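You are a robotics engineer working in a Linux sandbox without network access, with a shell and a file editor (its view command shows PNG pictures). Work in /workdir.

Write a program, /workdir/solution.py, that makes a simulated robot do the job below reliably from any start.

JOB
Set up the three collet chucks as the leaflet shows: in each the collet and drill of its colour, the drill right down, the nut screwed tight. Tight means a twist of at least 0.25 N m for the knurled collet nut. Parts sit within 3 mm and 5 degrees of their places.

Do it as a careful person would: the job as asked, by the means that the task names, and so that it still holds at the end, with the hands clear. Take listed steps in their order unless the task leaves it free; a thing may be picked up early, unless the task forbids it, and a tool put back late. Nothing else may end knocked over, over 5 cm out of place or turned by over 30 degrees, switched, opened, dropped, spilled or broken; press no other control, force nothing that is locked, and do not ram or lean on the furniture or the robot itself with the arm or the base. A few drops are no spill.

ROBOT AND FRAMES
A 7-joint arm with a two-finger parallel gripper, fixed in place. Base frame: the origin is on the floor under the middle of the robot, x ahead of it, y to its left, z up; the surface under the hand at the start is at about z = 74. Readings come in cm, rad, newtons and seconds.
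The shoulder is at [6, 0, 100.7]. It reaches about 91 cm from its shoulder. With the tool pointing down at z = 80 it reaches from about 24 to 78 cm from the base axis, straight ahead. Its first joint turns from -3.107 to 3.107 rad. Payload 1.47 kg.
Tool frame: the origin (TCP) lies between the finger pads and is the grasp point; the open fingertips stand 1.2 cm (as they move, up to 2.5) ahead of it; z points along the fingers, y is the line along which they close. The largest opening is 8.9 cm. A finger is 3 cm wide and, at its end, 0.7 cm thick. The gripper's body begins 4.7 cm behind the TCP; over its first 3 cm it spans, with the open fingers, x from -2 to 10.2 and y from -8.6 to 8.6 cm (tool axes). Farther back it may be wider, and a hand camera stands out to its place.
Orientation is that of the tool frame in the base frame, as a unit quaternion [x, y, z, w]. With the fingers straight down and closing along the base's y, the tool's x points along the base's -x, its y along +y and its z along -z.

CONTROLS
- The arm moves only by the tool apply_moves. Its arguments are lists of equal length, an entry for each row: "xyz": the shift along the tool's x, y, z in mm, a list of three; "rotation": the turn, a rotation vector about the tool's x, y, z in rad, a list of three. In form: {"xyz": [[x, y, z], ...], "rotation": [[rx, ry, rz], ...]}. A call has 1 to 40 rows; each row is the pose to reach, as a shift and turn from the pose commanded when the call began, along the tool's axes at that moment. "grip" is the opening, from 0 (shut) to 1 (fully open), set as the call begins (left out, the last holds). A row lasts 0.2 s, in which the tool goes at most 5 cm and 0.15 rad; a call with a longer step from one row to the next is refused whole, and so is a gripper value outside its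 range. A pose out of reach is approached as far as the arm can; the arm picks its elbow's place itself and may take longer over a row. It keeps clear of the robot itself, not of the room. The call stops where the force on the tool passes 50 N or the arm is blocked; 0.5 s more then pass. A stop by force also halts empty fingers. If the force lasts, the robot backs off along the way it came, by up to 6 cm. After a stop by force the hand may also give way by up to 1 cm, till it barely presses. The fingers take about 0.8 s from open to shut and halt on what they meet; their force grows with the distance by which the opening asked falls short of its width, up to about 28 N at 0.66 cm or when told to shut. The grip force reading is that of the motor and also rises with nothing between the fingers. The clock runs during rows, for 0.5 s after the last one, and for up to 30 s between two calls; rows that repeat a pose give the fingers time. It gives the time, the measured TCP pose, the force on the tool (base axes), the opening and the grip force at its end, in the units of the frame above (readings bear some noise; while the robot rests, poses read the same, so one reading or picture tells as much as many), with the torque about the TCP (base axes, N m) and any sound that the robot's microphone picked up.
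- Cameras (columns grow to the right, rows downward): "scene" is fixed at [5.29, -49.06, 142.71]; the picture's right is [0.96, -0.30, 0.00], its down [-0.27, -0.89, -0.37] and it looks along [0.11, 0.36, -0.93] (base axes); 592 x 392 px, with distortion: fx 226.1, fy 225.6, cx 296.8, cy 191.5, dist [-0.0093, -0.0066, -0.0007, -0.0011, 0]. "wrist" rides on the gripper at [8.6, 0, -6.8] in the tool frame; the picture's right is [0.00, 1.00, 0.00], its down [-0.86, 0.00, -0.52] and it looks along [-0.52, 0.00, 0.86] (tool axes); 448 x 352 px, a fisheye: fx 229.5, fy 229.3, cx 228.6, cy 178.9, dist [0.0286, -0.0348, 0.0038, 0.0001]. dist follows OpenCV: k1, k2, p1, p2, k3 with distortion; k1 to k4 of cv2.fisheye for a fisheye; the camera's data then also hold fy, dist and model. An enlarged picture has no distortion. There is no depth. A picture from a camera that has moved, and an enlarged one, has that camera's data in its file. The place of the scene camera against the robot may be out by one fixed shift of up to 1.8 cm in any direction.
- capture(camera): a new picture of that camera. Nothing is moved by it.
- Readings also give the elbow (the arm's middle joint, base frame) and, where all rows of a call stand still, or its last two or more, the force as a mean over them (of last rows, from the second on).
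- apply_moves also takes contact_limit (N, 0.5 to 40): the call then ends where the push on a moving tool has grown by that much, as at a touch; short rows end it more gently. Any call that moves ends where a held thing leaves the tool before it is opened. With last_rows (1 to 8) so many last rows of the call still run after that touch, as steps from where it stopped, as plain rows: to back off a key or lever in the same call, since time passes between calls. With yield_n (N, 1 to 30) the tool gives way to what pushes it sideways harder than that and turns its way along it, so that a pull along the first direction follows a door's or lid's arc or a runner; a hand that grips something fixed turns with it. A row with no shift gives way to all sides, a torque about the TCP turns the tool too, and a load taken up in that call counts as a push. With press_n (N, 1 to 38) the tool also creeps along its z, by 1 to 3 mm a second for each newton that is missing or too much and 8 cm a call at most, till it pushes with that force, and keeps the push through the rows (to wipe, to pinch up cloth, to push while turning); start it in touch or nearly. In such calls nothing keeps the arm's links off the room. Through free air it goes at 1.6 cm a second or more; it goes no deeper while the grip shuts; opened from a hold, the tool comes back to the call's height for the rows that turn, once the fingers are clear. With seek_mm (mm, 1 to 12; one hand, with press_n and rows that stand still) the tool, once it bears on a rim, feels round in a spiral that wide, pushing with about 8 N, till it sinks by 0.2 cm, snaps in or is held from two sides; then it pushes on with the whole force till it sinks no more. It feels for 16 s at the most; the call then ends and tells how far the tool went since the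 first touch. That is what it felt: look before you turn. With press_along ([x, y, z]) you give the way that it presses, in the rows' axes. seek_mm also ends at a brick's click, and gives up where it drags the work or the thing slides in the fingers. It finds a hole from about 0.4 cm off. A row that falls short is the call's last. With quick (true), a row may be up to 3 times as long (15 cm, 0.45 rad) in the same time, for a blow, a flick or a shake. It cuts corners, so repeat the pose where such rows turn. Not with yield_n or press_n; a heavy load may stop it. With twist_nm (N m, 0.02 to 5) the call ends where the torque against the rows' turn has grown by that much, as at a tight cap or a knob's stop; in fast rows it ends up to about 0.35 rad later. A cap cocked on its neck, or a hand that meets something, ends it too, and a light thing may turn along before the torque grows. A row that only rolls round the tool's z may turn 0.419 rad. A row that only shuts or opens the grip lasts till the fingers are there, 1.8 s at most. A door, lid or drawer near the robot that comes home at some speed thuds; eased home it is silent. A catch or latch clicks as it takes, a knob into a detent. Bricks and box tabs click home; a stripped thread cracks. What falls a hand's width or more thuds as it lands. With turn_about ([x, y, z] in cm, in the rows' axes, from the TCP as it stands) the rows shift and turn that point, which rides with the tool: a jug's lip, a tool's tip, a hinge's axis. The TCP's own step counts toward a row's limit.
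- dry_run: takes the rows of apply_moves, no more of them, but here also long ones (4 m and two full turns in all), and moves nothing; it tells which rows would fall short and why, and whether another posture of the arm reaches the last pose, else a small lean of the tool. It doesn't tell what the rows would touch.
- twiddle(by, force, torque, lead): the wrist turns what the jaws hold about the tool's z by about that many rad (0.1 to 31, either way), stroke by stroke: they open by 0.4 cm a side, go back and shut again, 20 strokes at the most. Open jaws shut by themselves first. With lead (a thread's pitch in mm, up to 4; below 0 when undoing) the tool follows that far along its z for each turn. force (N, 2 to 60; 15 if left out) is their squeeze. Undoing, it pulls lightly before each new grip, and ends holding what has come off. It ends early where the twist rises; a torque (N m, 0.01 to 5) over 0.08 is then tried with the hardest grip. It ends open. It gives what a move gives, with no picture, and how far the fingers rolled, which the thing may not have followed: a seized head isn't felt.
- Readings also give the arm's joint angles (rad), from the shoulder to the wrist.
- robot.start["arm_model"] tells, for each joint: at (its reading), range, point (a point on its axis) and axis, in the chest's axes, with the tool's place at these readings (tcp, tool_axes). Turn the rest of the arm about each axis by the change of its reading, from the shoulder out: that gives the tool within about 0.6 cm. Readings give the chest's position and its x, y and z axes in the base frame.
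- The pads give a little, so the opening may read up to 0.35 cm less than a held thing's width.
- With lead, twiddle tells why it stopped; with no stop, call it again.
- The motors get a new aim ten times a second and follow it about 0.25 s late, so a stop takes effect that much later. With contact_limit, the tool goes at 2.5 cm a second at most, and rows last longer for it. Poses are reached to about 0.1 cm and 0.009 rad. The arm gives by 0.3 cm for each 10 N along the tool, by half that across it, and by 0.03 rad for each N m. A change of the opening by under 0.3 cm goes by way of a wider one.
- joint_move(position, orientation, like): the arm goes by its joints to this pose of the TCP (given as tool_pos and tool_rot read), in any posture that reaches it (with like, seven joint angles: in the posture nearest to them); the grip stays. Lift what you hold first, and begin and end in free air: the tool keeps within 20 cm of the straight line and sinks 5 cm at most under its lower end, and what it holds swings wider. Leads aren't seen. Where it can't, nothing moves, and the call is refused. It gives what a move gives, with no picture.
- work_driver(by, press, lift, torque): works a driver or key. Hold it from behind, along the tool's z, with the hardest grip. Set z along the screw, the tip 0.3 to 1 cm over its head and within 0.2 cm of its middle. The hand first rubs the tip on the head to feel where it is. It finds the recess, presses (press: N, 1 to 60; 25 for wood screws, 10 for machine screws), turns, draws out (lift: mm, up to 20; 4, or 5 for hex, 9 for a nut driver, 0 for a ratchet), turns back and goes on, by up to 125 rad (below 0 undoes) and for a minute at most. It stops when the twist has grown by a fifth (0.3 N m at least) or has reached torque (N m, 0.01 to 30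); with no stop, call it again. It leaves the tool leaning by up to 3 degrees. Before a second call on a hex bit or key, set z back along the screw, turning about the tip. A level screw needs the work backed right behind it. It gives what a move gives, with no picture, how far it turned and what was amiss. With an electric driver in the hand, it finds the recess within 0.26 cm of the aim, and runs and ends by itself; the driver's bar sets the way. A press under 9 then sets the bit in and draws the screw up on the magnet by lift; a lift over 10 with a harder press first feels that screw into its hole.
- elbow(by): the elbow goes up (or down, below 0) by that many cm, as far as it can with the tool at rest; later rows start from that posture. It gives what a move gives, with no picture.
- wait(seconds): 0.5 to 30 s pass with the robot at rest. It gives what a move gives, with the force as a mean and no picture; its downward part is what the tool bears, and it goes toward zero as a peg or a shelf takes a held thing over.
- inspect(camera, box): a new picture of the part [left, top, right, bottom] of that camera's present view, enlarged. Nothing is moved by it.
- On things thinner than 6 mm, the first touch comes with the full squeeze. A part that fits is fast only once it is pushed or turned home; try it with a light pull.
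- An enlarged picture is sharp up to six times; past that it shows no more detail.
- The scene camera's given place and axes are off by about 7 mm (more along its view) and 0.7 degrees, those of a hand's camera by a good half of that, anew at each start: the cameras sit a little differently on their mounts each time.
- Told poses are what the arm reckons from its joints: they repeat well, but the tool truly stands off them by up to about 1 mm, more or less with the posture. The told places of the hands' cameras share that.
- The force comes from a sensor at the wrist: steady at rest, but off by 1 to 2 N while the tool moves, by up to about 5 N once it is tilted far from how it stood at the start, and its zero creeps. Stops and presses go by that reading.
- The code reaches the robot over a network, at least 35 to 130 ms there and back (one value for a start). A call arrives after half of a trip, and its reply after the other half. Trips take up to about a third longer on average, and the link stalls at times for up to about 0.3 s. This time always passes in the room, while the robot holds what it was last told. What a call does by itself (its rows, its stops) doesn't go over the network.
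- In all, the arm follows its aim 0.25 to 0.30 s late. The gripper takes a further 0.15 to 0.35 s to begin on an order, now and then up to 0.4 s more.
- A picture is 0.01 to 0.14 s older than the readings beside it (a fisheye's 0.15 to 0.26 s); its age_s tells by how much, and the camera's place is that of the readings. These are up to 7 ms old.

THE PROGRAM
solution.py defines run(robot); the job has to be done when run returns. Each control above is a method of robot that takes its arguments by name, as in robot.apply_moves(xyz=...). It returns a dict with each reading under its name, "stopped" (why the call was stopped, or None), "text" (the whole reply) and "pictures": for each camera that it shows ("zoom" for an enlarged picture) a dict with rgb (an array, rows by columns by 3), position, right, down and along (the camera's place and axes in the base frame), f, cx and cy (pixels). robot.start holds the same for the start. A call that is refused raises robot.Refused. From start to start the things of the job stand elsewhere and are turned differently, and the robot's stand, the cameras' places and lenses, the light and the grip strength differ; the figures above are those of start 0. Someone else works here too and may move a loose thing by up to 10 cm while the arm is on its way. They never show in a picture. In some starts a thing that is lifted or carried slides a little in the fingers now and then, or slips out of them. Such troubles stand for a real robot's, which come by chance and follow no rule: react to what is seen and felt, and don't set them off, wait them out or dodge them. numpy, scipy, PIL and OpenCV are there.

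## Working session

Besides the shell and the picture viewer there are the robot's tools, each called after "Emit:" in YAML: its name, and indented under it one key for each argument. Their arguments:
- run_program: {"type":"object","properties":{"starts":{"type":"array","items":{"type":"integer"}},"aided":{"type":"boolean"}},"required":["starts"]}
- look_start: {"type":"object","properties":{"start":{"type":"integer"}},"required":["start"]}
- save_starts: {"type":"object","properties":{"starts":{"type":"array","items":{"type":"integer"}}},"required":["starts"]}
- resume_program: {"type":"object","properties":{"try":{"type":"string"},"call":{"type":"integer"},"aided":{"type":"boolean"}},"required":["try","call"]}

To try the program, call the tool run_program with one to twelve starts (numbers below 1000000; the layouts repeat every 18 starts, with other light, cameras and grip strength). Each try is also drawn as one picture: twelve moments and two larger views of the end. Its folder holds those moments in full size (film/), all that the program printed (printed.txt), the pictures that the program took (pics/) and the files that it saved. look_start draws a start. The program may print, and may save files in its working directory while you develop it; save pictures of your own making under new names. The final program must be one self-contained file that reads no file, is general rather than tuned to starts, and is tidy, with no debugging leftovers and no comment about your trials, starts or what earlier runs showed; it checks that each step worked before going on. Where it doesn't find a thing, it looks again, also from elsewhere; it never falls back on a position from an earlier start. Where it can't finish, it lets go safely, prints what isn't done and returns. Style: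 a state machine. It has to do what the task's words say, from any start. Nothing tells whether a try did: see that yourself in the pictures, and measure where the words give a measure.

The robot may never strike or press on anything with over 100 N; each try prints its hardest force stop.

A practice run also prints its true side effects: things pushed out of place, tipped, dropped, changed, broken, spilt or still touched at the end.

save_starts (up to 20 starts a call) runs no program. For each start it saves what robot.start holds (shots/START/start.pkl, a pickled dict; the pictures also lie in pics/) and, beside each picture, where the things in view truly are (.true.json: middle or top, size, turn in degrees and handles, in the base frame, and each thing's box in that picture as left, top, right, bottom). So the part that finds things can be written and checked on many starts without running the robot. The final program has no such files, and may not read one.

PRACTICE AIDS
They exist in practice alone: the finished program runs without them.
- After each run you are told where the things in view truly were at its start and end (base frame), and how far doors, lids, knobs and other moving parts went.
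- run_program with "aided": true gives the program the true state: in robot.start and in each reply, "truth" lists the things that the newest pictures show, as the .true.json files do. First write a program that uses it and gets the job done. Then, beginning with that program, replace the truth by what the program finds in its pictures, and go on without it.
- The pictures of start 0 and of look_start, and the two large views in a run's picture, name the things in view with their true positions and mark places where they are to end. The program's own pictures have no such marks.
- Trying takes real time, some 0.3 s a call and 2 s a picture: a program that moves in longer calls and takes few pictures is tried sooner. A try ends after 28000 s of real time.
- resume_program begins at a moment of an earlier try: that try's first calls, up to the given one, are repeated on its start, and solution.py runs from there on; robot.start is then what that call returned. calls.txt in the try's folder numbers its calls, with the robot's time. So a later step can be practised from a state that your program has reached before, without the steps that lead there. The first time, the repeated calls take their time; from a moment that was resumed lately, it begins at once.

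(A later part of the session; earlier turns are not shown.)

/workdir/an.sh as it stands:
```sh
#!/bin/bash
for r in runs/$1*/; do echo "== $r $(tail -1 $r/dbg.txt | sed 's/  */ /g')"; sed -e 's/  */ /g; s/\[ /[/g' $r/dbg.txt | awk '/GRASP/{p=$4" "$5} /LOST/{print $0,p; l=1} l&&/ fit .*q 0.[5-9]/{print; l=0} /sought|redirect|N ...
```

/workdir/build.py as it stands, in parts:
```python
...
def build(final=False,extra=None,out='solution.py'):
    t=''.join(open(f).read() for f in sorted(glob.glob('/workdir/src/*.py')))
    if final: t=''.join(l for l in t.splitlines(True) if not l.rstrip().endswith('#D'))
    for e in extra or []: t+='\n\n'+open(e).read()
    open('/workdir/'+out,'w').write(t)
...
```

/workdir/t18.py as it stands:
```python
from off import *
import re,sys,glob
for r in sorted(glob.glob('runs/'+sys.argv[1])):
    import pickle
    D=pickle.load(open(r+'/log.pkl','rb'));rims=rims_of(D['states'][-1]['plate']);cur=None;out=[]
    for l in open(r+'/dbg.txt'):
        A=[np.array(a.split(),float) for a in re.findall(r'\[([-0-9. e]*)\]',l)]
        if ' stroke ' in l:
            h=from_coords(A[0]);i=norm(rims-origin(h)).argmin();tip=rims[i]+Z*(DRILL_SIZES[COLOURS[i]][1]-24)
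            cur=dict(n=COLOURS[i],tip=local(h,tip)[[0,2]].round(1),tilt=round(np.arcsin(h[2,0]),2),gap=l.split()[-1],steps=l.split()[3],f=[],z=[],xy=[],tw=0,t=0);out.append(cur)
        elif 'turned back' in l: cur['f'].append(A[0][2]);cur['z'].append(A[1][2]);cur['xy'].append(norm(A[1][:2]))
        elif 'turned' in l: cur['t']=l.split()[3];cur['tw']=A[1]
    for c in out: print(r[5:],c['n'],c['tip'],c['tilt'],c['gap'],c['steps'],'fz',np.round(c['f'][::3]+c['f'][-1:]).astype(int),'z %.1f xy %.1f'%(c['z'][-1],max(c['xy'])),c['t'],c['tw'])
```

Emit:
run_program:
  starts: [36,37,38,39,40,41,42,43,44,45,46,47]

```text
start 36: the program ran to its end; ended at 903 s after 413 calls; force stops 0; side effects: none; picture: runs/029_start36/film.png
truly, at the start (base frame, cm): red-banded collet middle [36.6, -42.4, 76.0], turned 51.0 degrees; red-banded drill middle [7.9, -71.7, 79.3], turned -116.0 degrees; yellow-banded collet middle [50.7, -38.7, 76.0], turned 19.0 degrees; yellow-banded drill middle [12.8, -61.9, 79.9], turned -116.0 degrees; blue-banded collet middle [34.4, -47.5, 76.0], turned -54.0 degrees; blue-banded drill middle [10.3, -66.8, 80.4], turned -116.0 degrees; knurled collet nut middle [46.9, -61.2, 75.4], turned 89.0 degrees; knurled collet nut middle [51.3, -48.7, 75.4], turned 22.0 degrees; knurled collet nut middle [64.5, -35.3, 75.4], turned -102.0 degrees
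truly, at the end (base frame, cm): red-banded drill middle [38.7, -54.6, 85.9], turned -82.0 degrees; yellow-banded drill middle [33.2, -60.2, 86.5], turned -100.0 degrees; blue-banded collet middle [27.7, -65.6, 83.2], turned -60.0 degrees; blue-banded drill middle [27.8, -65.6, 87.0], turned -109.0 degrees; knurled collet nut middle [33.2, -60.1, 84.3], turned 54.0 degrees; knurled collet nut middle [38.7, -54.6, 84.3], turned -3.0 degrees; knurled collet nut middle [27.7, -65.6, 84.3], turned -172.0 degrees; drill stand middle [10.4, -66.7, 75.6], turned -116.0 degrees
All three chucks are set up and tight.

start 37: the program ran to its end; ended at 1059 s after 529 calls; force stops 0; side effects: none; picture: runs/029_start37/film.png
truly, at the start (base frame, cm): red-banded collet middle [56.0, 13.5, 76.0], turned -154.0 degrees; red-banded drill middle [59.5, -49.4, 79.3], turned -55.0 degrees; yellow-banded collet middle [64.4, 16.1, 76.0], turned -160.0 degrees; yellow-banded drill middle [53.2, -40.4, 79.9], turned -55.0 degrees; blue-banded collet middle [59.4, 0.8, 76.0], turned -96.0 degrees; blue-banded drill middle [56.3, -44.9, 80.4], turned -55.0 degrees; knurled collet nut middle [73.2, -0.6, 75.4], turned -140.0 degrees; knurled collet nut middle [73.2, 8.7, 75.4], turned 16.0 degrees; knurled collet nut middle [63.5, 24.5, 75.4], turned -117.0 degrees
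truly, at the end (base frame, cm): red-banded drill middle [61.0, -11.2, 85.9], turned -22.0 degrees; yellow-banded drill middle [61.0, -19.0, 86.5], turned -31.0 degrees; blue-banded collet middle [61.0, -26.8, 83.2], turned -117.0 degrees; blue-banded drill middle [61.0, -26.8, 87.0], turned -36.0 degrees; knurled collet nut middle [61.0, -11.2, 84.3], turned -175.0 degrees; knurled collet nut middle [61.0, -19.0, 84.3], turned -33.0 degrees; knurled collet nut middle [61.0, -26.8, 84.3], turned 177.0 degrees; drill stand middle [56.2, -44.8, 75.6], turned -55.0 degrees
All three chucks are set up and tight.

start 38: the program ran to its end; ended at 894 s after 444 calls; force stops 0; side effects: none; picture: runs/029_start38/film.png
truly, at the start (base frame, cm): red-banded collet middle [39.3, -18.7, 76.0], turned -141.0 degrees; red-banded drill middle [14.8, -81.6, 79.3], turned -106.0 degrees; yellow-banded collet middle [56.2, -23.2, 76.0], turned 65.0 degrees; yellow-banded drill middle [17.8, -71.0, 79.9], turned -106.0 degrees; blue-banded collet middle [25.1, -28.9, 76.0], turned -133.0 degrees; blue-banded drill middle [16.3, -76.3, 80.4], turned -106.0 degrees; knurled collet nut middle [47.9, -37.7, 75.4], turned -165.0 degrees; knurled collet nut middle [54.6, -30.9, 75.4], turned 103.0 degrees; knurled collet nut middle [70.0, -24.8, 75.4], turned 77.0 degrees
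truly, at the end (base frame, cm): red-banded drill middle [38.8, -47.6, 85.9], turned -70.0 degrees; yellow-banded collet middle [33.2, -53.0, 83.2], turned 25.0 degrees; yellow-banded drill middle [33.3, -53.0, 86.5], turned -85.0 degrees; blue-banded collet middle [27.7, -58.5, 83.2], turned -146.0 degrees; blue-banded drill middle [27.8, -58.5, 87.0], turned -84.0 degrees; knurled collet nut middle [38.7, -47.5, 84.3], turned 154.0 degrees; knurled collet nut middle [33.2, -53.0, 84.3], turned 57.0 degrees; knurled collet nut middle [27.7, -58.5, 84.3], turned 2.0 degrees; leaflet middle [45.9, -73.8, 87.3], turned -136.0 degrees
All three chucks are set up and tight.

start 39: the program ran to its end; ended at 926 s after 470 calls; force stops 0; side effects: none; picture: runs/029_start39/film.png
truly, at the start (base frame, cm): red-banded collet middle [64.1, 3.6, 76.0], turned 69.0 degrees; red-banded drill middle [47.9, -54.8, 79.3], turned -104.0 degrees; yellow-banded collet middle [48.7, 9.4, 76.0], turned 47.0 degrees; yellow-banded drill middle [50.6, -44.1, 79.9], turned -104.0 degrees; blue-banded collet middle [52.9, -4.0, 76.0], turned -112.0 degrees; blue-banded drill middle [49.2, -49.4, 80.4], turned -104.0 degrees; knurled collet nut middle [68.9, -2.2, 75.4], turned -100.0 degrees; knurled collet nut middle [76.9, 6.6, 75.4], turned 80.0 degrees; knurled collet nut middle [77.0, 18.1, 75.4], turned -126.0 degrees
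truly, at the end (base frame, cm): red-banded drill middle [61.0, -11.2, 85.9], turned -64.0 degrees; yellow-banded collet middle [61.0, -19.0, 83.2], turned 19.0 degrees; yellow-banded drill middle [61.0, -19.0, 86.5], turned -82.0 degrees; blue-banded collet middle [61.0, -26.8, 83.2], turned -134.0 degrees; blue-banded drill middle [61.0, -26.8, 87.0], turned -84.0 degrees; knurled collet nut middle [61.0, -11.2, 84.3], turned -130.0 degrees; knurled collet nut middle [61.0, -19.0, 84.3], turned 42.0 degrees; knurled collet nut middle [61.0, -26.8, 84.3], turned 167.0 degrees; drill stand middle [49.3, -49.5, 75.6], turned -104.0 degrees
All three chucks are set up and tight.

start 40: the program ran to its end; ended at 941 s after 457 calls; force stops 0; side effects: none; picture: runs/029_start40/film.png
truly, at the start (base frame, cm): red-banded collet middle [29.8, -38.8, 76.0], turned -71.0 degrees; red-banded drill middle [-2.4, -79.2, 79.3], turned -149.0 degrees; yellow-banded collet middle [48.2, -28.1, 76.0], turned -139.0 degrees; yellow-banded drill middle [7.0, -73.6, 79.9], turned -149.0 degrees; blue-banded collet middle [35.8, -34.7, 76.0], turned 125.0 degrees; blue-banded drill middle [2.3, -76.4, 80.4], turned -149.0 degrees; knurled collet nut middle [45.4, -35.7, 75.4], turned -87.0 degrees; knurled collet nut middle [53.7, -42.4, 75.4], turned -99.0 degrees; knurled collet nut middle [59.1, -26.7, 75.4], turned -155.0 degrees
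truly, at the end (base frame, cm): red-banded drill middle [35.2, -51.1, 85.9], turned -84.0 degrees; yellow-banded collet middle [29.7, -56.6, 83.2], turned -179.0 degrees; yellow-banded drill middle [29.8, -56.6, 86.5], turned -120.0 degrees; blue-banded collet middle [24.2, -62.0, 83.2], turned 92.0 degrees; blue-banded drill middle [24.2, -62.0, 87.0], turned -132.0 degrees; knurled collet nut middle [29.7, -56.6, 84.3], turned -148.0 degrees; knurled collet nut middle [35.2, -51.1, 84.3], turned -132.0 degrees; knurled collet nut middle [24.2, -62.1, 84.3], turned 131.0 degrees
All three chucks are set up and tight.

start 41: the program ran to its end; ended at 940 s after 467 calls; force stops 0; side effects: none; picture: runs/029_start41/film.png
truly, at the start (base frame, cm): red-banded collet middle [42.4, -39.0, 76.0], turned 139.0 degrees; red-banded drill middle [1.8, -73.1, 79.3], turned -109.0 degrees; yellow-banded collet middle [67.3, -27.1, 76.0], turned -105.0 degrees; yellow-banded drill middle [5.3, -62.7, 79.9], turned -109.0 degrees; blue-banded collet middle [43.7, -30.6, 76.0], turned 52.0 degrees; blue-banded drill middle [3.6, -67.9, 80.4], turned -109.0 degrees; knurled collet nut middle [45.8, -45.1, 75.4], turned -54.0 degrees; knurled collet nut middle [55.0, -37.1, 75.4], turned -121.0 degrees; knurled collet nut middle [70.9, -40.9, 75.4], turned -79.0 degrees
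truly, at the end (base frame, cm): red-banded drill middle [35.2, -51.1, 85.9], turned -69.0 degrees; yellow-banded drill middle [29.7, -56.6, 86.5], turned -68.0 degrees; blue-banded collet middle [24.2, -62.1, 83.2], turned 14.0 degrees; blue-banded drill middle [24.2, -62.1, 87.0], turned -89.0 degrees; knurled collet nut middle [35.2, -51.1, 84.3], turned -81.0 degrees; knurled collet nut middle [29.7, -56.6, 84.3], turned -170.0 degrees; knurled collet nut middle [24.2, -62.1, 84.3], turned -142.0 degrees; drill stand middle [3.5, -67.8, 75.6], turned -108.0 degrees
All three chucks are set up and tight.

start 42: the program ran to its end; ended at 1074 s after 574 calls; force stops 0; side effects: none; picture: runs/029_start42/film.png
truly, at the start (base frame, cm): red-banded collet middle [52.7, -28.1, 76.0], turned -60.0 degrees; red-banded drill middle [11.2, -71.3, 79.3], turned -121.0 degrees; yellow-banded collet middle [49.8, -23.7, 76.0], turned -91.0 degrees; yellow-banded drill middle [16.9, -61.9, 79.9], turned -121.0 degrees; blue-banded collet middle [54.6, -35.8, 76.0], turned 60.0 degrees; blue-banded drill middle [14.0, -66.6, 80.4], turned -121.0 degrees; knurled collet nut middle [50.4, -43.7, 75.4], turned 67.0 degrees; knurled collet nut middle [61.1, -39.4, 75.4], turned -114.0 degrees; knurled collet nut middle [72.3, -36.9, 75.4], turned -133.0 degrees
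truly, at the end (base frame, cm): red-banded drill middle [42.3, -51.1, 85.9], turned -94.0 degrees; yellow-banded drill middle [36.7, -56.6, 86.5], turned -90.0 degrees; blue-banded collet middle [31.3, -62.1, 83.2], turned 25.0 degrees; blue-banded drill middle [31.2, -62.1, 87.0], turned -104.0 degrees; knurled collet nut middle [42.3, -51.1, 84.3], turned 28.0 degrees; knurled collet nut middle [36.8, -56.6, 84.3], turned -161.0 degrees; knurled collet nut middle [31.3, -62.1, 84.3], turned 176.0 degrees; drill stand middle [14.0, -66.6, 75.6], turned -121.0 degrees
All three chucks are set up and tight.

start 43: the program ran to its end; ended at 798 s after 377 calls; force stops 0; side effects: none; picture: runs/029_start43/film.png
truly, at the start (base frame, cm): red-banded collet middle [51.8, 24.6, 76.0], turned 120.0 degrees; red-banded drill middle [56.7, -31.5, 79.3], turned -94.0 degrees; yellow-banded collet middle [47.4, 29.9, 76.0], turned -47.0 degrees; yellow-banded drill middle [57.5, -20.5, 79.9], turned -94.0 degrees; blue-banded collet middle [53.2, 18.4, 76.0], turned -56.0 degrees; blue-banded drill middle [57.1, -26.0, 80.4], turned -94.0 degrees; knurled collet nut middle [71.3, 3.7, 75.4], turned -45.0 degrees; knurled collet nut middle [69.7, 26.9, 75.4], turned 89.0 degrees; knurled collet nut middle [79.9, 34.5, 75.4], turned -79.0 degrees
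truly, at the end (base frame, cm): red-banded collet middle [61.0, 8.8, 83.2], turned 109.0 degrees; red-banded drill middle [61.0, 8.8, 85.9], turned -57.0 degrees; yellow-banded collet middle [61.0, 1.0, 83.2], turned -82.0 degrees; yellow-banded drill middle [61.0, 1.0, 86.5], turned -71.0 degrees; blue-banded collet middle [61.0, -6.8, 83.2], turned -79.0 degrees; blue-banded drill middle [61.0, -6.7, 87.0], turned -72.0 degrees; knurled collet nut middle [61.0, 8.8, 84.3], turned -67.0 degrees; knurled collet nut middle [61.0, 1.0, 84.3], turned 40.0 degrees; knurled collet nut middle [61.0, -6.8, 84.3], turned -98.0 degrees; drill stand middle [57.2, -26.0, 75.6], turned -95.0 degrees
All three chucks are set up and tight.

start 44: the program ran to its end; ended at 998 s after 473 calls; force stops 0; side effects: none; picture: runs/029_start44/film.png
truly, at the start (base frame, cm): red-banded collet middle [61.4, 23.2, 76.0], turned 13.0 degrees; red-banded drill middle [72.9, -39.8, 79.3], turned -61.0 degrees; yellow-banded collet middle [43.9, 13.4, 76.0], turned -125.0 degrees; yellow-banded drill middle [67.5, -30.2, 79.9], turned -61.0 degrees; blue-banded collet middle [51.3, 4.5, 76.0], turned -142.0 degrees; blue-banded drill middle [70.2, -35.0, 80.4], turned -61.0 degrees; knurled collet nut middle [65.2, 10.2, 75.4], turned 88.0 degrees; knurled collet nut middle [78.5, 9.3, 75.4], turned -105.0 degrees; knurled collet nut middle [70.8, 19.1, 75.4], turned 118.0 degrees
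truly, at the end (base frame, cm): red-banded drill middle [61.0, -1.2, 85.9], turned -23.0 degrees; yellow-banded drill middle [61.0, -9.0, 86.5], turned -47.0 degrees; blue-banded collet middle [61.0, -16.8, 83.2], turned -155.0 degrees; blue-banded drill middle [61.0, -16.8, 87.0], turned -45.0 degrees; knurled collet nut middle [61.0, -1.2, 84.3], turned 44.0 degrees; knurled collet nut middle [61.0, -9.0, 84.3], turned -147.0 degrees; knurled collet nut middle [61.0, -16.8, 84.3], turned 70.0 degrees
All three chucks are set up and tight.

start 45: the program ran to its end; ended at 935 s after 466 calls; force stops 0; side effects: none; picture: runs/029_start45/film.png
truly, at the start (base frame, cm): red-banded collet middle [48.0, 13.9, 76.0], turned -173.0 degrees; red-banded drill middle [53.1, -56.4, 79.3], turned -79.0 degrees; yellow-banded collet middle [60.6, 25.4, 76.0], turned -78.0 degrees; yellow-banded drill middle [51.0, -45.6, 79.9], turned -79.0 degrees; blue-banded collet middle [52.7, 1.4, 76.0], turned 18.0 degrees; blue-banded drill middle [52.1, -51.0, 80.4], turned -79.0 degrees; knurled collet nut middle [66.8, 3.2, 75.4], turned 34.0 degrees; knurled collet nut middle [77.8, 10.1, 75.4], turned 143.0 degrees; knurled collet nut middle [83.4, 20.1, 75.4], turned 174.0 degrees
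truly, at the end (base frame, cm): red-banded drill middle [61.0, -11.2, 85.9], turned -47.0 degrees; yellow-banded drill middle [61.0, -19.0, 86.5], turned -48.0 degrees; blue-banded collet middle [61.0, -26.8, 83.2], turned -11.0 degrees; blue-banded drill middle [61.1, -26.8, 87.0], turned -66.0 degrees; knurled collet nut middle [61.0, -11.2, 84.3], turned 4.0 degrees; knurled collet nut middle [61.0, -19.0, 84.3], turned 94.0 degrees; knurled collet nut middle [61.0, -26.8, 84.3], turned 125.0 degrees; leaflet middle [79.2, -28.2, 87.3], turned -102.0 degrees
All three chucks are set up and tight.

start 46: the program ran to its end; ended at 1060 s after 507 calls; force stops 0; side effects: none; picture: runs/029_start46/film.png
truly, at the start (base frame, cm): red-banded collet middle [70.4, 6.1, 76.0], turned -42.0 degrees; red-banded drill middle [69.4, -48.7, 79.3], turned -77.0 degrees; yellow-banded collet middle [57.5, 25.6, 76.0], turned -89.0 degrees; yellow-banded drill middle [67.0, -38.0, 79.9], turned -77.0 degrees; blue-banded collet middle [49.1, -4.0, 76.0], turned 127.0 degrees; blue-banded drill middle [68.2, -43.4, 80.4], turned -77.0 degrees; knurled collet nut middle [72.1, -5.7, 75.4], turned 99.0 degrees; knurled collet nut middle [83.2, 2.7, 75.4], turned -90.0 degrees; knurled collet nut middle [70.6, 13.9, 75.4], turned -72.0 degrees
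truly, at the end (base frame, cm): red-banded drill middle [60.9, -11.2, 85.9], turned -39.0 degrees; yellow-banded drill middle [61.0, -19.1, 86.5], turned -71.0 degrees; blue-banded collet middle [61.0, -26.8, 83.2], turned 103.0 degrees; blue-banded drill middle [60.9, -26.8, 87.0], turned -76.0 degrees; knurled collet nut middle [61.0, -11.2, 84.3], turned 71.0 degrees; knurled collet nut middle [61.0, -19.0, 84.3], turned -153.0 degrees; knurled collet nut middle [61.0, -26.8, 84.3], turned -130.0 degrees; drill stand middle [68.2, -43.4, 75.6], turned -77.0 degrees
All three chucks are set up and tight.

start 47: the program ran to its end; ended at 872 s after 431 calls; force stops 0; side effects: none; picture: runs/029_start47/film.png
truly, at the start (base frame, cm): red-banded collet middle [57.8, -33.8, 76.0], turned 8.0 degrees; red-banded drill middle [12.7, -78.1, 79.3], turned -117.0 degrees; yellow-banded collet middle [56.9, -18.8, 76.0], turned 41.0 degrees; yellow-banded drill middle [17.8, -68.4, 79.9], turned -117.0 degrees; blue-banded collet middle [43.8, -28.2, 76.0], turned 39.0 degrees; blue-banded drill middle [15.2, -73.3, 80.4], turned -117.0 degrees; knurled collet nut middle [55.7, -40.4, 75.4], turned -59.0 degrees; knurled collet nut middle [69.2, -41.0, 75.4], turned 16.0 degrees; knurled collet nut middle [67.0, -32.5, 75.4], turned -153.0 degrees
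truly, at the end (base frame, cm): red-banded drill middle [42.3, -44.0, 85.9], turned -64.0 degrees; yellow-banded drill middle [36.8, -49.5, 86.5], turned -88.0 degrees; blue-banded collet middle [31.3, -55.0, 83.2], turned 9.0 degrees; blue-banded drill middle [31.3, -55.0, 87.0], turned -97.0 degrees; knurled collet nut middle [42.3, -44.0, 84.3], turned -91.0 degrees; knurled collet nut middle [36.8, -49.5, 84.3], turned -38.0 degrees; knurled collet nut middle [31.3, -55.0, 84.3], turned 150.0 degrees
All three chucks are set up and tight.
```

```bash
cd /workdir && ls && ./an.sh 029 2>&1 | head -80; python3 t18.py '029*' 2>&1 | tail -50
```

```text
an.sh
base.py
build.py
chk.py
chucks_rough.pkl
dev.py
dev_collect.py
drop.py
e1.py
e2.py
e3.py
e4.py
e5.py
e6.py
e7.py
e8.py
ed.py
ev.sh
final.py
fix34.npy
g1.py
g2.py
g3.py
g4.py
geo.py
h1.py
h2.py
lib.py
lm.py
mont.py
off.py
pics
pv.py
res.py
runs
sh.sh
shots
solution.py
src
src_v1
src_v2
start0
t1.py
t10.py
t11.py
t12.py
t13.py
t14.py
t15.py
t16.py
t17.py
t18.py
t19.py
t2.py
t20.py
t21.py
t22.py
t23.py
t24.py
t25.py
t26.py
t27.py
t28.py
t29.py
t3.py
t30.py
t31.py
t4.py
t5.py
t6.py
t7.py
t8.py
t9.py
tri.py
v1.py
v2.py
x1.py
== runs/029_start36/  902.9 p54 real 843 cpu 136
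 220.6 p38 sought [0.5 -5.7 1.3] [2.1 9.3 7.2] 8.1 red drill
== runs/029_start37/ 1058.8 p91 real 830 cpu 72
 139.9 p33 LOST 0.0 [-80. -109. 107.] red collet
 184.1 p47 fit red collet [536.9 46.6 753.9] [-0.55 0.83 -0. ] q 0.83 True
 228.8 p51 LOST 0.0 [1. 1. 161.] yellow collet
 271.6 p64 fit yellow collet [400.2 -65.9 753.9] [0.73 -0.68 0. ] q 0.80 True
 367.0 p75 inhand [-3.8 0.8 4.3] [0.076 -0.001 0.003] q 0.13 yellow drill
 385.9 p75 sought [4.2 -4.2 54.7] [-0.5 0.3 7.3] 9.9 yellow drill
 408.0 p76 sought [-1.4 -4.8 43.4] [1.5 0.8 7.9] 9.9 yellow drill
 429.8 p77 sought [-4.3 1.7 43.3] [1. 0.6 7.1] 9.9 yellow drill
== runs/029_start38/  893.8 p72 real 718 cpu 71
 166.5 p35 LOST 0.0 [-373. -47. 52.] yellow collet
 209.3 p48 fit yellow collet [609.2 -253.7 740.9] [-0. 0. 1.] q 0.76 True
== runs/029_start39/  925.5 p60 real 712 cpu 52
== runs/029_start40/  941.4 p71 real 760 cpu 70
 224.1 p44 inhand [-1.6 0.1 -1.1] [-0.006 0. -0.006] q 0.38 red drill
 246.9 p44 sought [-5.5 4.3 -2.7] [-2.8 -10.5 6.8] 8.0 red drill
 322.0 p52 pregrasp [-1.3 -2.6 0. ] q 0.00 nut 
 325.6 p53 confirm nut [3.3 3.7 -0.3] q 0.03 nut 
 329.5 p54 confirm nut [2.8 0.6 -0.1] q 0.00 nut 
== runs/029_start41/  940.2 p73 real 769 cpu 71
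 191.3 p40 LOST 0.0 [-195. -91. 106.] blue collet
 237.5 p52 fit blue collet [432.1 -303. 740.5] [0. -0. 1.] q 0.85 True
== runs/029_start42/ 1073.8 p94 real 840 cpu 87
 213.6 p41 LOST 0.0 [102. -104. 160.] yellow drill
 241.9 p48 fit yellow drill [169.3 -619.4 746.3] [0. 0. 1.] q 0.65 True
 284.4 p52 LOST 0.0 [79. -74. 243.] blue drill
 331.5 p64 fit blue drill [237. -541.5 740.3] [0. 0. 1.] q 0.80 True
 368.1 p68 LOST 60.0 [-188. 5. 43.] nut 
 396.7 p76 fit nut [545.3 -484. 739.5] [-0.01 -0. 1. ] q 0.87 True
 414.8 p77 LOST 0.0 [-114. 23. 209.] nut 
 444.2 p85 fit nut [507.5 -446.3 740.3] [-0. 0. 1.] q 0.75 True
== runs/029_start43/  798.2 p56 real 636 cpu 52
== runs/029_start44/  997.6 p78 real 802 cpu 64
 146.4 p34 LOST 0.0 [-322. 4. 51.] red collet
 192.6 p48 fit red collet [676.9 268.9 741.3] [0. -0. 1.] q 0.84 True
 302.6 p59 sought [-1.9 -6.8 38.7] [1.8 -1.1 7.2] 8.1 red drill
 327.0 p60 sought [4.2 6.5 -1.8] [0.2 0.4 1.5] 8.1 red drill
 357.7 p63 sought [-1.6 -2.7 27.5] [-0.1 -0.7 1.1] 9.9 yellow drill
 370.6 p64 sought [2.4 -1.2 24.8] [-0.6 -0.6 -0.1] 9.9 yellow drill
 388.4 p65 sought [0.8 2.4 -3.9] [0.3 0.3 0.9] 9.9 yellow drill
== runs/029_start45/  934.7 p74 real 745 cpu 57
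 176.6 p37 LOST 0.0 [-444. -4. 52.] yellow collet
 227.5 p50 fit yellow collet [670.7 246.5 741.1] [0. -0. 1.] q 0.86 True
== runs/029_start46/ 1060.0 p84 real 826 cpu 69
 176.6 p34 LOST 0.0 [-170. -6. 107.] red collet
 236.7 p48 fit red collet [711.4 64.4 739.5] [0. 0. 1.] q 0.82 True
 274.6 p50 sought [-1.6 1.2 -0.2] [10.3 -0.4 2.8] 25.5 red collet
 346.5 p59 inhand [1.9 0.1 1.3] [-0.014 -0. -0.013] q 0.43 red drill
 434.4 p67 LOST 0.0 [-118. 88. 214.] nut 
 464.3 p75 fit nut [740.3 -69. 739.5] [-0. 0. 1.] q 0.85 True
== runs/029_start47/  871.6 p58 real 699 cpu 63
 220.9 p42 inhand [-1.6 0.1 -1.9] [-0.011 -0. -0.011] q 0.44 red drill
029_start36 red [ -0.  -42.4] 0.0 4.5 21 fz [ 0 -1 -1 -1 -1] z 0.3 xy 1.1 19.2 [0.   0.53]
029_start36 yellow [-33.  -54.3] -0.33 3.8 12 fz [ 0 -1  0  0 -1 -1 -1] z 0.2 xy 0.9 19.5 [0.   0.25 0.44 0.65]
029_start36 blue [-44.3 -63.6] -0.44 8.5 10 fz [ 0  0 -1  0  0  0  0  0] z -0.3 xy 1.3 19.4 [0.   0.22 0.34 0.36 0.63]
029_start37 red [-31.  -43.7] -0.44 6.9 19 fz [0 0 0 0 0] z 0.2 xy 0.8 19.5 [0.   0.33 0.26 0.11 0.49]
029_start37 yellow [-32.8 -54.4] -0.33 3.8 11 fz [0 0 0 0 0 0 0] z -0.4 xy 0.9 19.2 [0.   0.53]
029_start37 blue [-44.6 -63.4] -0.44 8.5 12 fz [0 0 0 1 0 0 1] z -0.6 xy 1.1 19.6 [0.   0.41 0.26 0.21 0.52]
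029_start38 red [-28.9 -43.1] -0.33 5.2 22 fz [0 0 0 0] z 0.2 xy 0.9 19.2 [0.   0.63]
029_start38 yellow [-32.8 -54.4] -0.33 3.5 12 fz [ 0 -1 -1  0 -1  0 -1] z -0.3 xy 1.0 19.4 [0.   0.43 0.56]
029_start38 blue [-44.5 -63.4] -0.44 8.5 13 fz [-1 -1 -1 -1  0 -1] z -2.1 xy 1.2 19.3 [0.   0.37 0.59]
029_start39 red [-35.  -43.7] -0.44 8.8 18 fz [0 0 0 0 0] z 0.2 xy 0.8 20.9 [0.   0.38 0.3  0.26 0.39 0.27 0.02 0.03 0.4  0.35 0.06 0.02 0.44 0.36 0.16]
029_start39 yellow [-32.8 -54.4] -0.33 3.8 11 fz [0 0 0 0 0 0 0 0] z 0.2 xy 1.2 20.7 [0.   0.37 0.3  0.16 0.09 0.41 0.21 0.09 0.24 0.4  0.23 0.16 0.13 0.34 0.21]
029_start39 blue [-44.6 -63.4] -0.44 8.5 12 fz [0 0 0 0 0 0 0] z -0.2 xy 1.0 21.0 [ 0.    0.4   0.37  0.21  0.02  0.26  0.31  0.13  0.04  0.2   0.36  0.2  -0.1   0.18  0.35]
029_start40 red [-28.9 -43.1] -0.33 5.2 20 fz [1 1 1 1 1] z 0.4 xy 1.4 19.5 [0.   0.15 0.32 0.48]
029_start40 yellow [-32.8 -54.4] -0.33 3.6 12 fz [1 1 0 1 1 1 1] z 0.2 xy 0.9 19.4 [0.   0.44 0.66]
029_start40 blue [-44.6 -63.4] -0.44 8.5 11 fz [1 1 1 1 1 1 2] z 0.9 xy 1.5 19.2 [0.   0.62]
029_start41 red [-28.9 -43.1] -0.33 5.2 21 fz [0 0 0 0 0] z 0.2 xy 0.6 19.5 [0.   0.16 0.28 0.38 0.24 0.01 0.5 ]
029_start41 yellow [-32.8 -54.4] -0.33 3.6 12 fz [0 0 0 0 0 0 0] z 0.1 xy 1.0 19.4 [0.   0.38 0.7 ]
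029_start41 blue [-44.6 -63.4] -0.44 8.5 11 fz [0 0 0 0 1 0 0] z -0.6 xy 1.1 19.3 [0.   0.41 0.47]
029_start42 red [ -0.  -42.4] 0.0 4.5 20 fz [0 0 0 0 0] z -0.6 xy 0.8 20.5 [0.   0.33 0.42 0.32 0.24 0.13 0.4  0.35 0.25 0.12 0.32 0.33 0.29 0.16 0.24]
029_start42 yellow [-33.  -54.3] -0.33 3.7 13 fz [0 0 0 0 0 0 0] z 0.4 xy 1.3 20.8 [0.   0.43 0.4  0.33 0.25 0.12 0.41 0.3  0.1  0.02 0.42 0.28 0.23 0.11 0.39]
029_start42 blue [-44.4 -63.5] -0.44 8.5 10 fz [0 0 0 0 0 0 0 0] z -0.3 xy 1.2 19.8 [0.   0.41 0.43 0.37 0.24 0.15 0.48]
029_start43 red [-35.1 -43.6] -0.44 8.8 24 fz [0 0 0 0] z -0.4 xy 1.3 19.6 [0.   0.39 0.36 0.23 0.44 0.71]
029_start43 yellow [-32.7 -54.5] -0.33 3.8 13 fz [0 0 0 0 0 0] z -0.6 xy 1.7 19.2 [0.   0.61]
029_start43 blue [-44.7 -63.3] -0.44 7.7 24 fz [0 0 1 1] z 0.1 xy 1.0 19.3 [0.   0.38 0.63]
029_start44 red [-35.3 -43.4] -0.44 8.8 22 fz [-1  0  0  0] z 0.0 xy 0.6 19.6 [0.   0.39 0.63]
029_start44 yellow [-32.6 -54.5] -0.33 3.8 12 fz [ 0 -1  0  0  0  0  0] z -0.2 xy 0.9 19.4 [0.   0.34 0.61]
029_start44 blue [-44.6 -63.4] -0.44 8.5 16 fz [0 0 0 0 0] z -0.0 xy 0.8 17.4 [0.   0.01 0.06 0.05 0.08 0.11 0.02 0.06 0.1  0.12 0.02 0.13 0.08 0.11 0.15]
029_start44 blue [-44.6 -63.4] -0.44 8.5 16 fz [0 0] z 1.3 xy 0.7 19.2 [0.   0.31 0.49]
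029_start45 red [-35.  -43.7] -0.44 8.8 18 fz [0 0 0 0 0] z 0.2 xy 0.8 19.3 [0.   0.58]
029_start45 yellow [-32.8 -54.4] -0.33 3.8 11 fz [0 0 0 0 0 0 0] z 0.0 xy 0.9 19.3 [0.   0.56]
029_start45 blue [-44.6 -63.4] -0.44 8.5 12 fz [0 0 0 0 1 0 0] z 0.3 xy 1.1 19.3 [0.   0.54]
029_start46 red [-35.  -43.7] -0.44 8.8 18 fz [0 0 1 0 0] z 0.3 xy 0.9 19.5 [0.   0.45]
029_start46 yellow [-32.8 -54.4] -0.33 3.8 11 fz [0 0 0 1 0 1 0] z 0.5 xy 0.7 19.3 [0.   0.47]
029_start46 blue [-44.6 -63.4] -0.44 8.5 12 fz [0 0 0 0 0 0 0] z -0.2 xy 0.9 19.2 [0.   0.47]
029_start47 red [-29.1 -43. ] -0.33 5.2 23 fz [0 0 0 0] z 0.2 xy 0.8 19.3 [0.   0.44 0.58]
029_start47 yellow [-32.8 -54.4] -0.33 3.5 12 fz [-1  0  0  0 -1  0  0] z 0.2 xy 0.9 20.6 [0.   0.36 0.44 0.39 0.25 0.11 0.39 0.4  0.31 0.09 0.3  0.41 0.33 0.19 0.15]
029_start47 blue [-44.7 -63.3] -0.44 8.5 13 fz [ 0  0  0  0 -1 -1 -1] z 0.4 xy 1.4 20.6 [ 0.    0.31  0.08 -0.1   0.07  0.3   0.43  0.26  0.22  0.21  0.41  0.18  0.08 -0.1   0.41]
```

```bash
cd /workdir && cat build.py && wc -l src/*.py && python3 -c "import build;build.build(True,None,'final.py')" && wc -l final.py && awk 'length>120' final.py | wc -l; grep -n "dbg\|#D" final.py | head
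```

```text
import glob,sys,re
def build(final=False,extra=None,out='solution.py'):
    t=''.join(open(f).read() for f in sorted(glob.glob('/workdir/src/*.py')))
    if final: t=''.join(l for l in t.splitlines(True) if not l.rstrip().endswith('#D'))
    for e in extra or []: t+='\n\n'+open(e).read()
    open('/workdir/'+out,'w').write(t)
if __name__=='__main__':
    if sys.argv[1]=='final': build(True)
    elif sys.argv[1]=='lib': build(False,None,'lib.py')
    else: build(False,sys.argv[1:]); build(False,None,'lib.py')
   146 src/00_head.py
    72 src/10_chain.py
    53 src/12_hand.py
   170 src/20_view.py
   113 src/25_arm.py
   182 src/30_shapes.py
   122 src/40_world.py
   357 src/45_find.py
   303 src/50_plan.py
   456 src/60_job.py
  1974 total
1951 final.py
0
```

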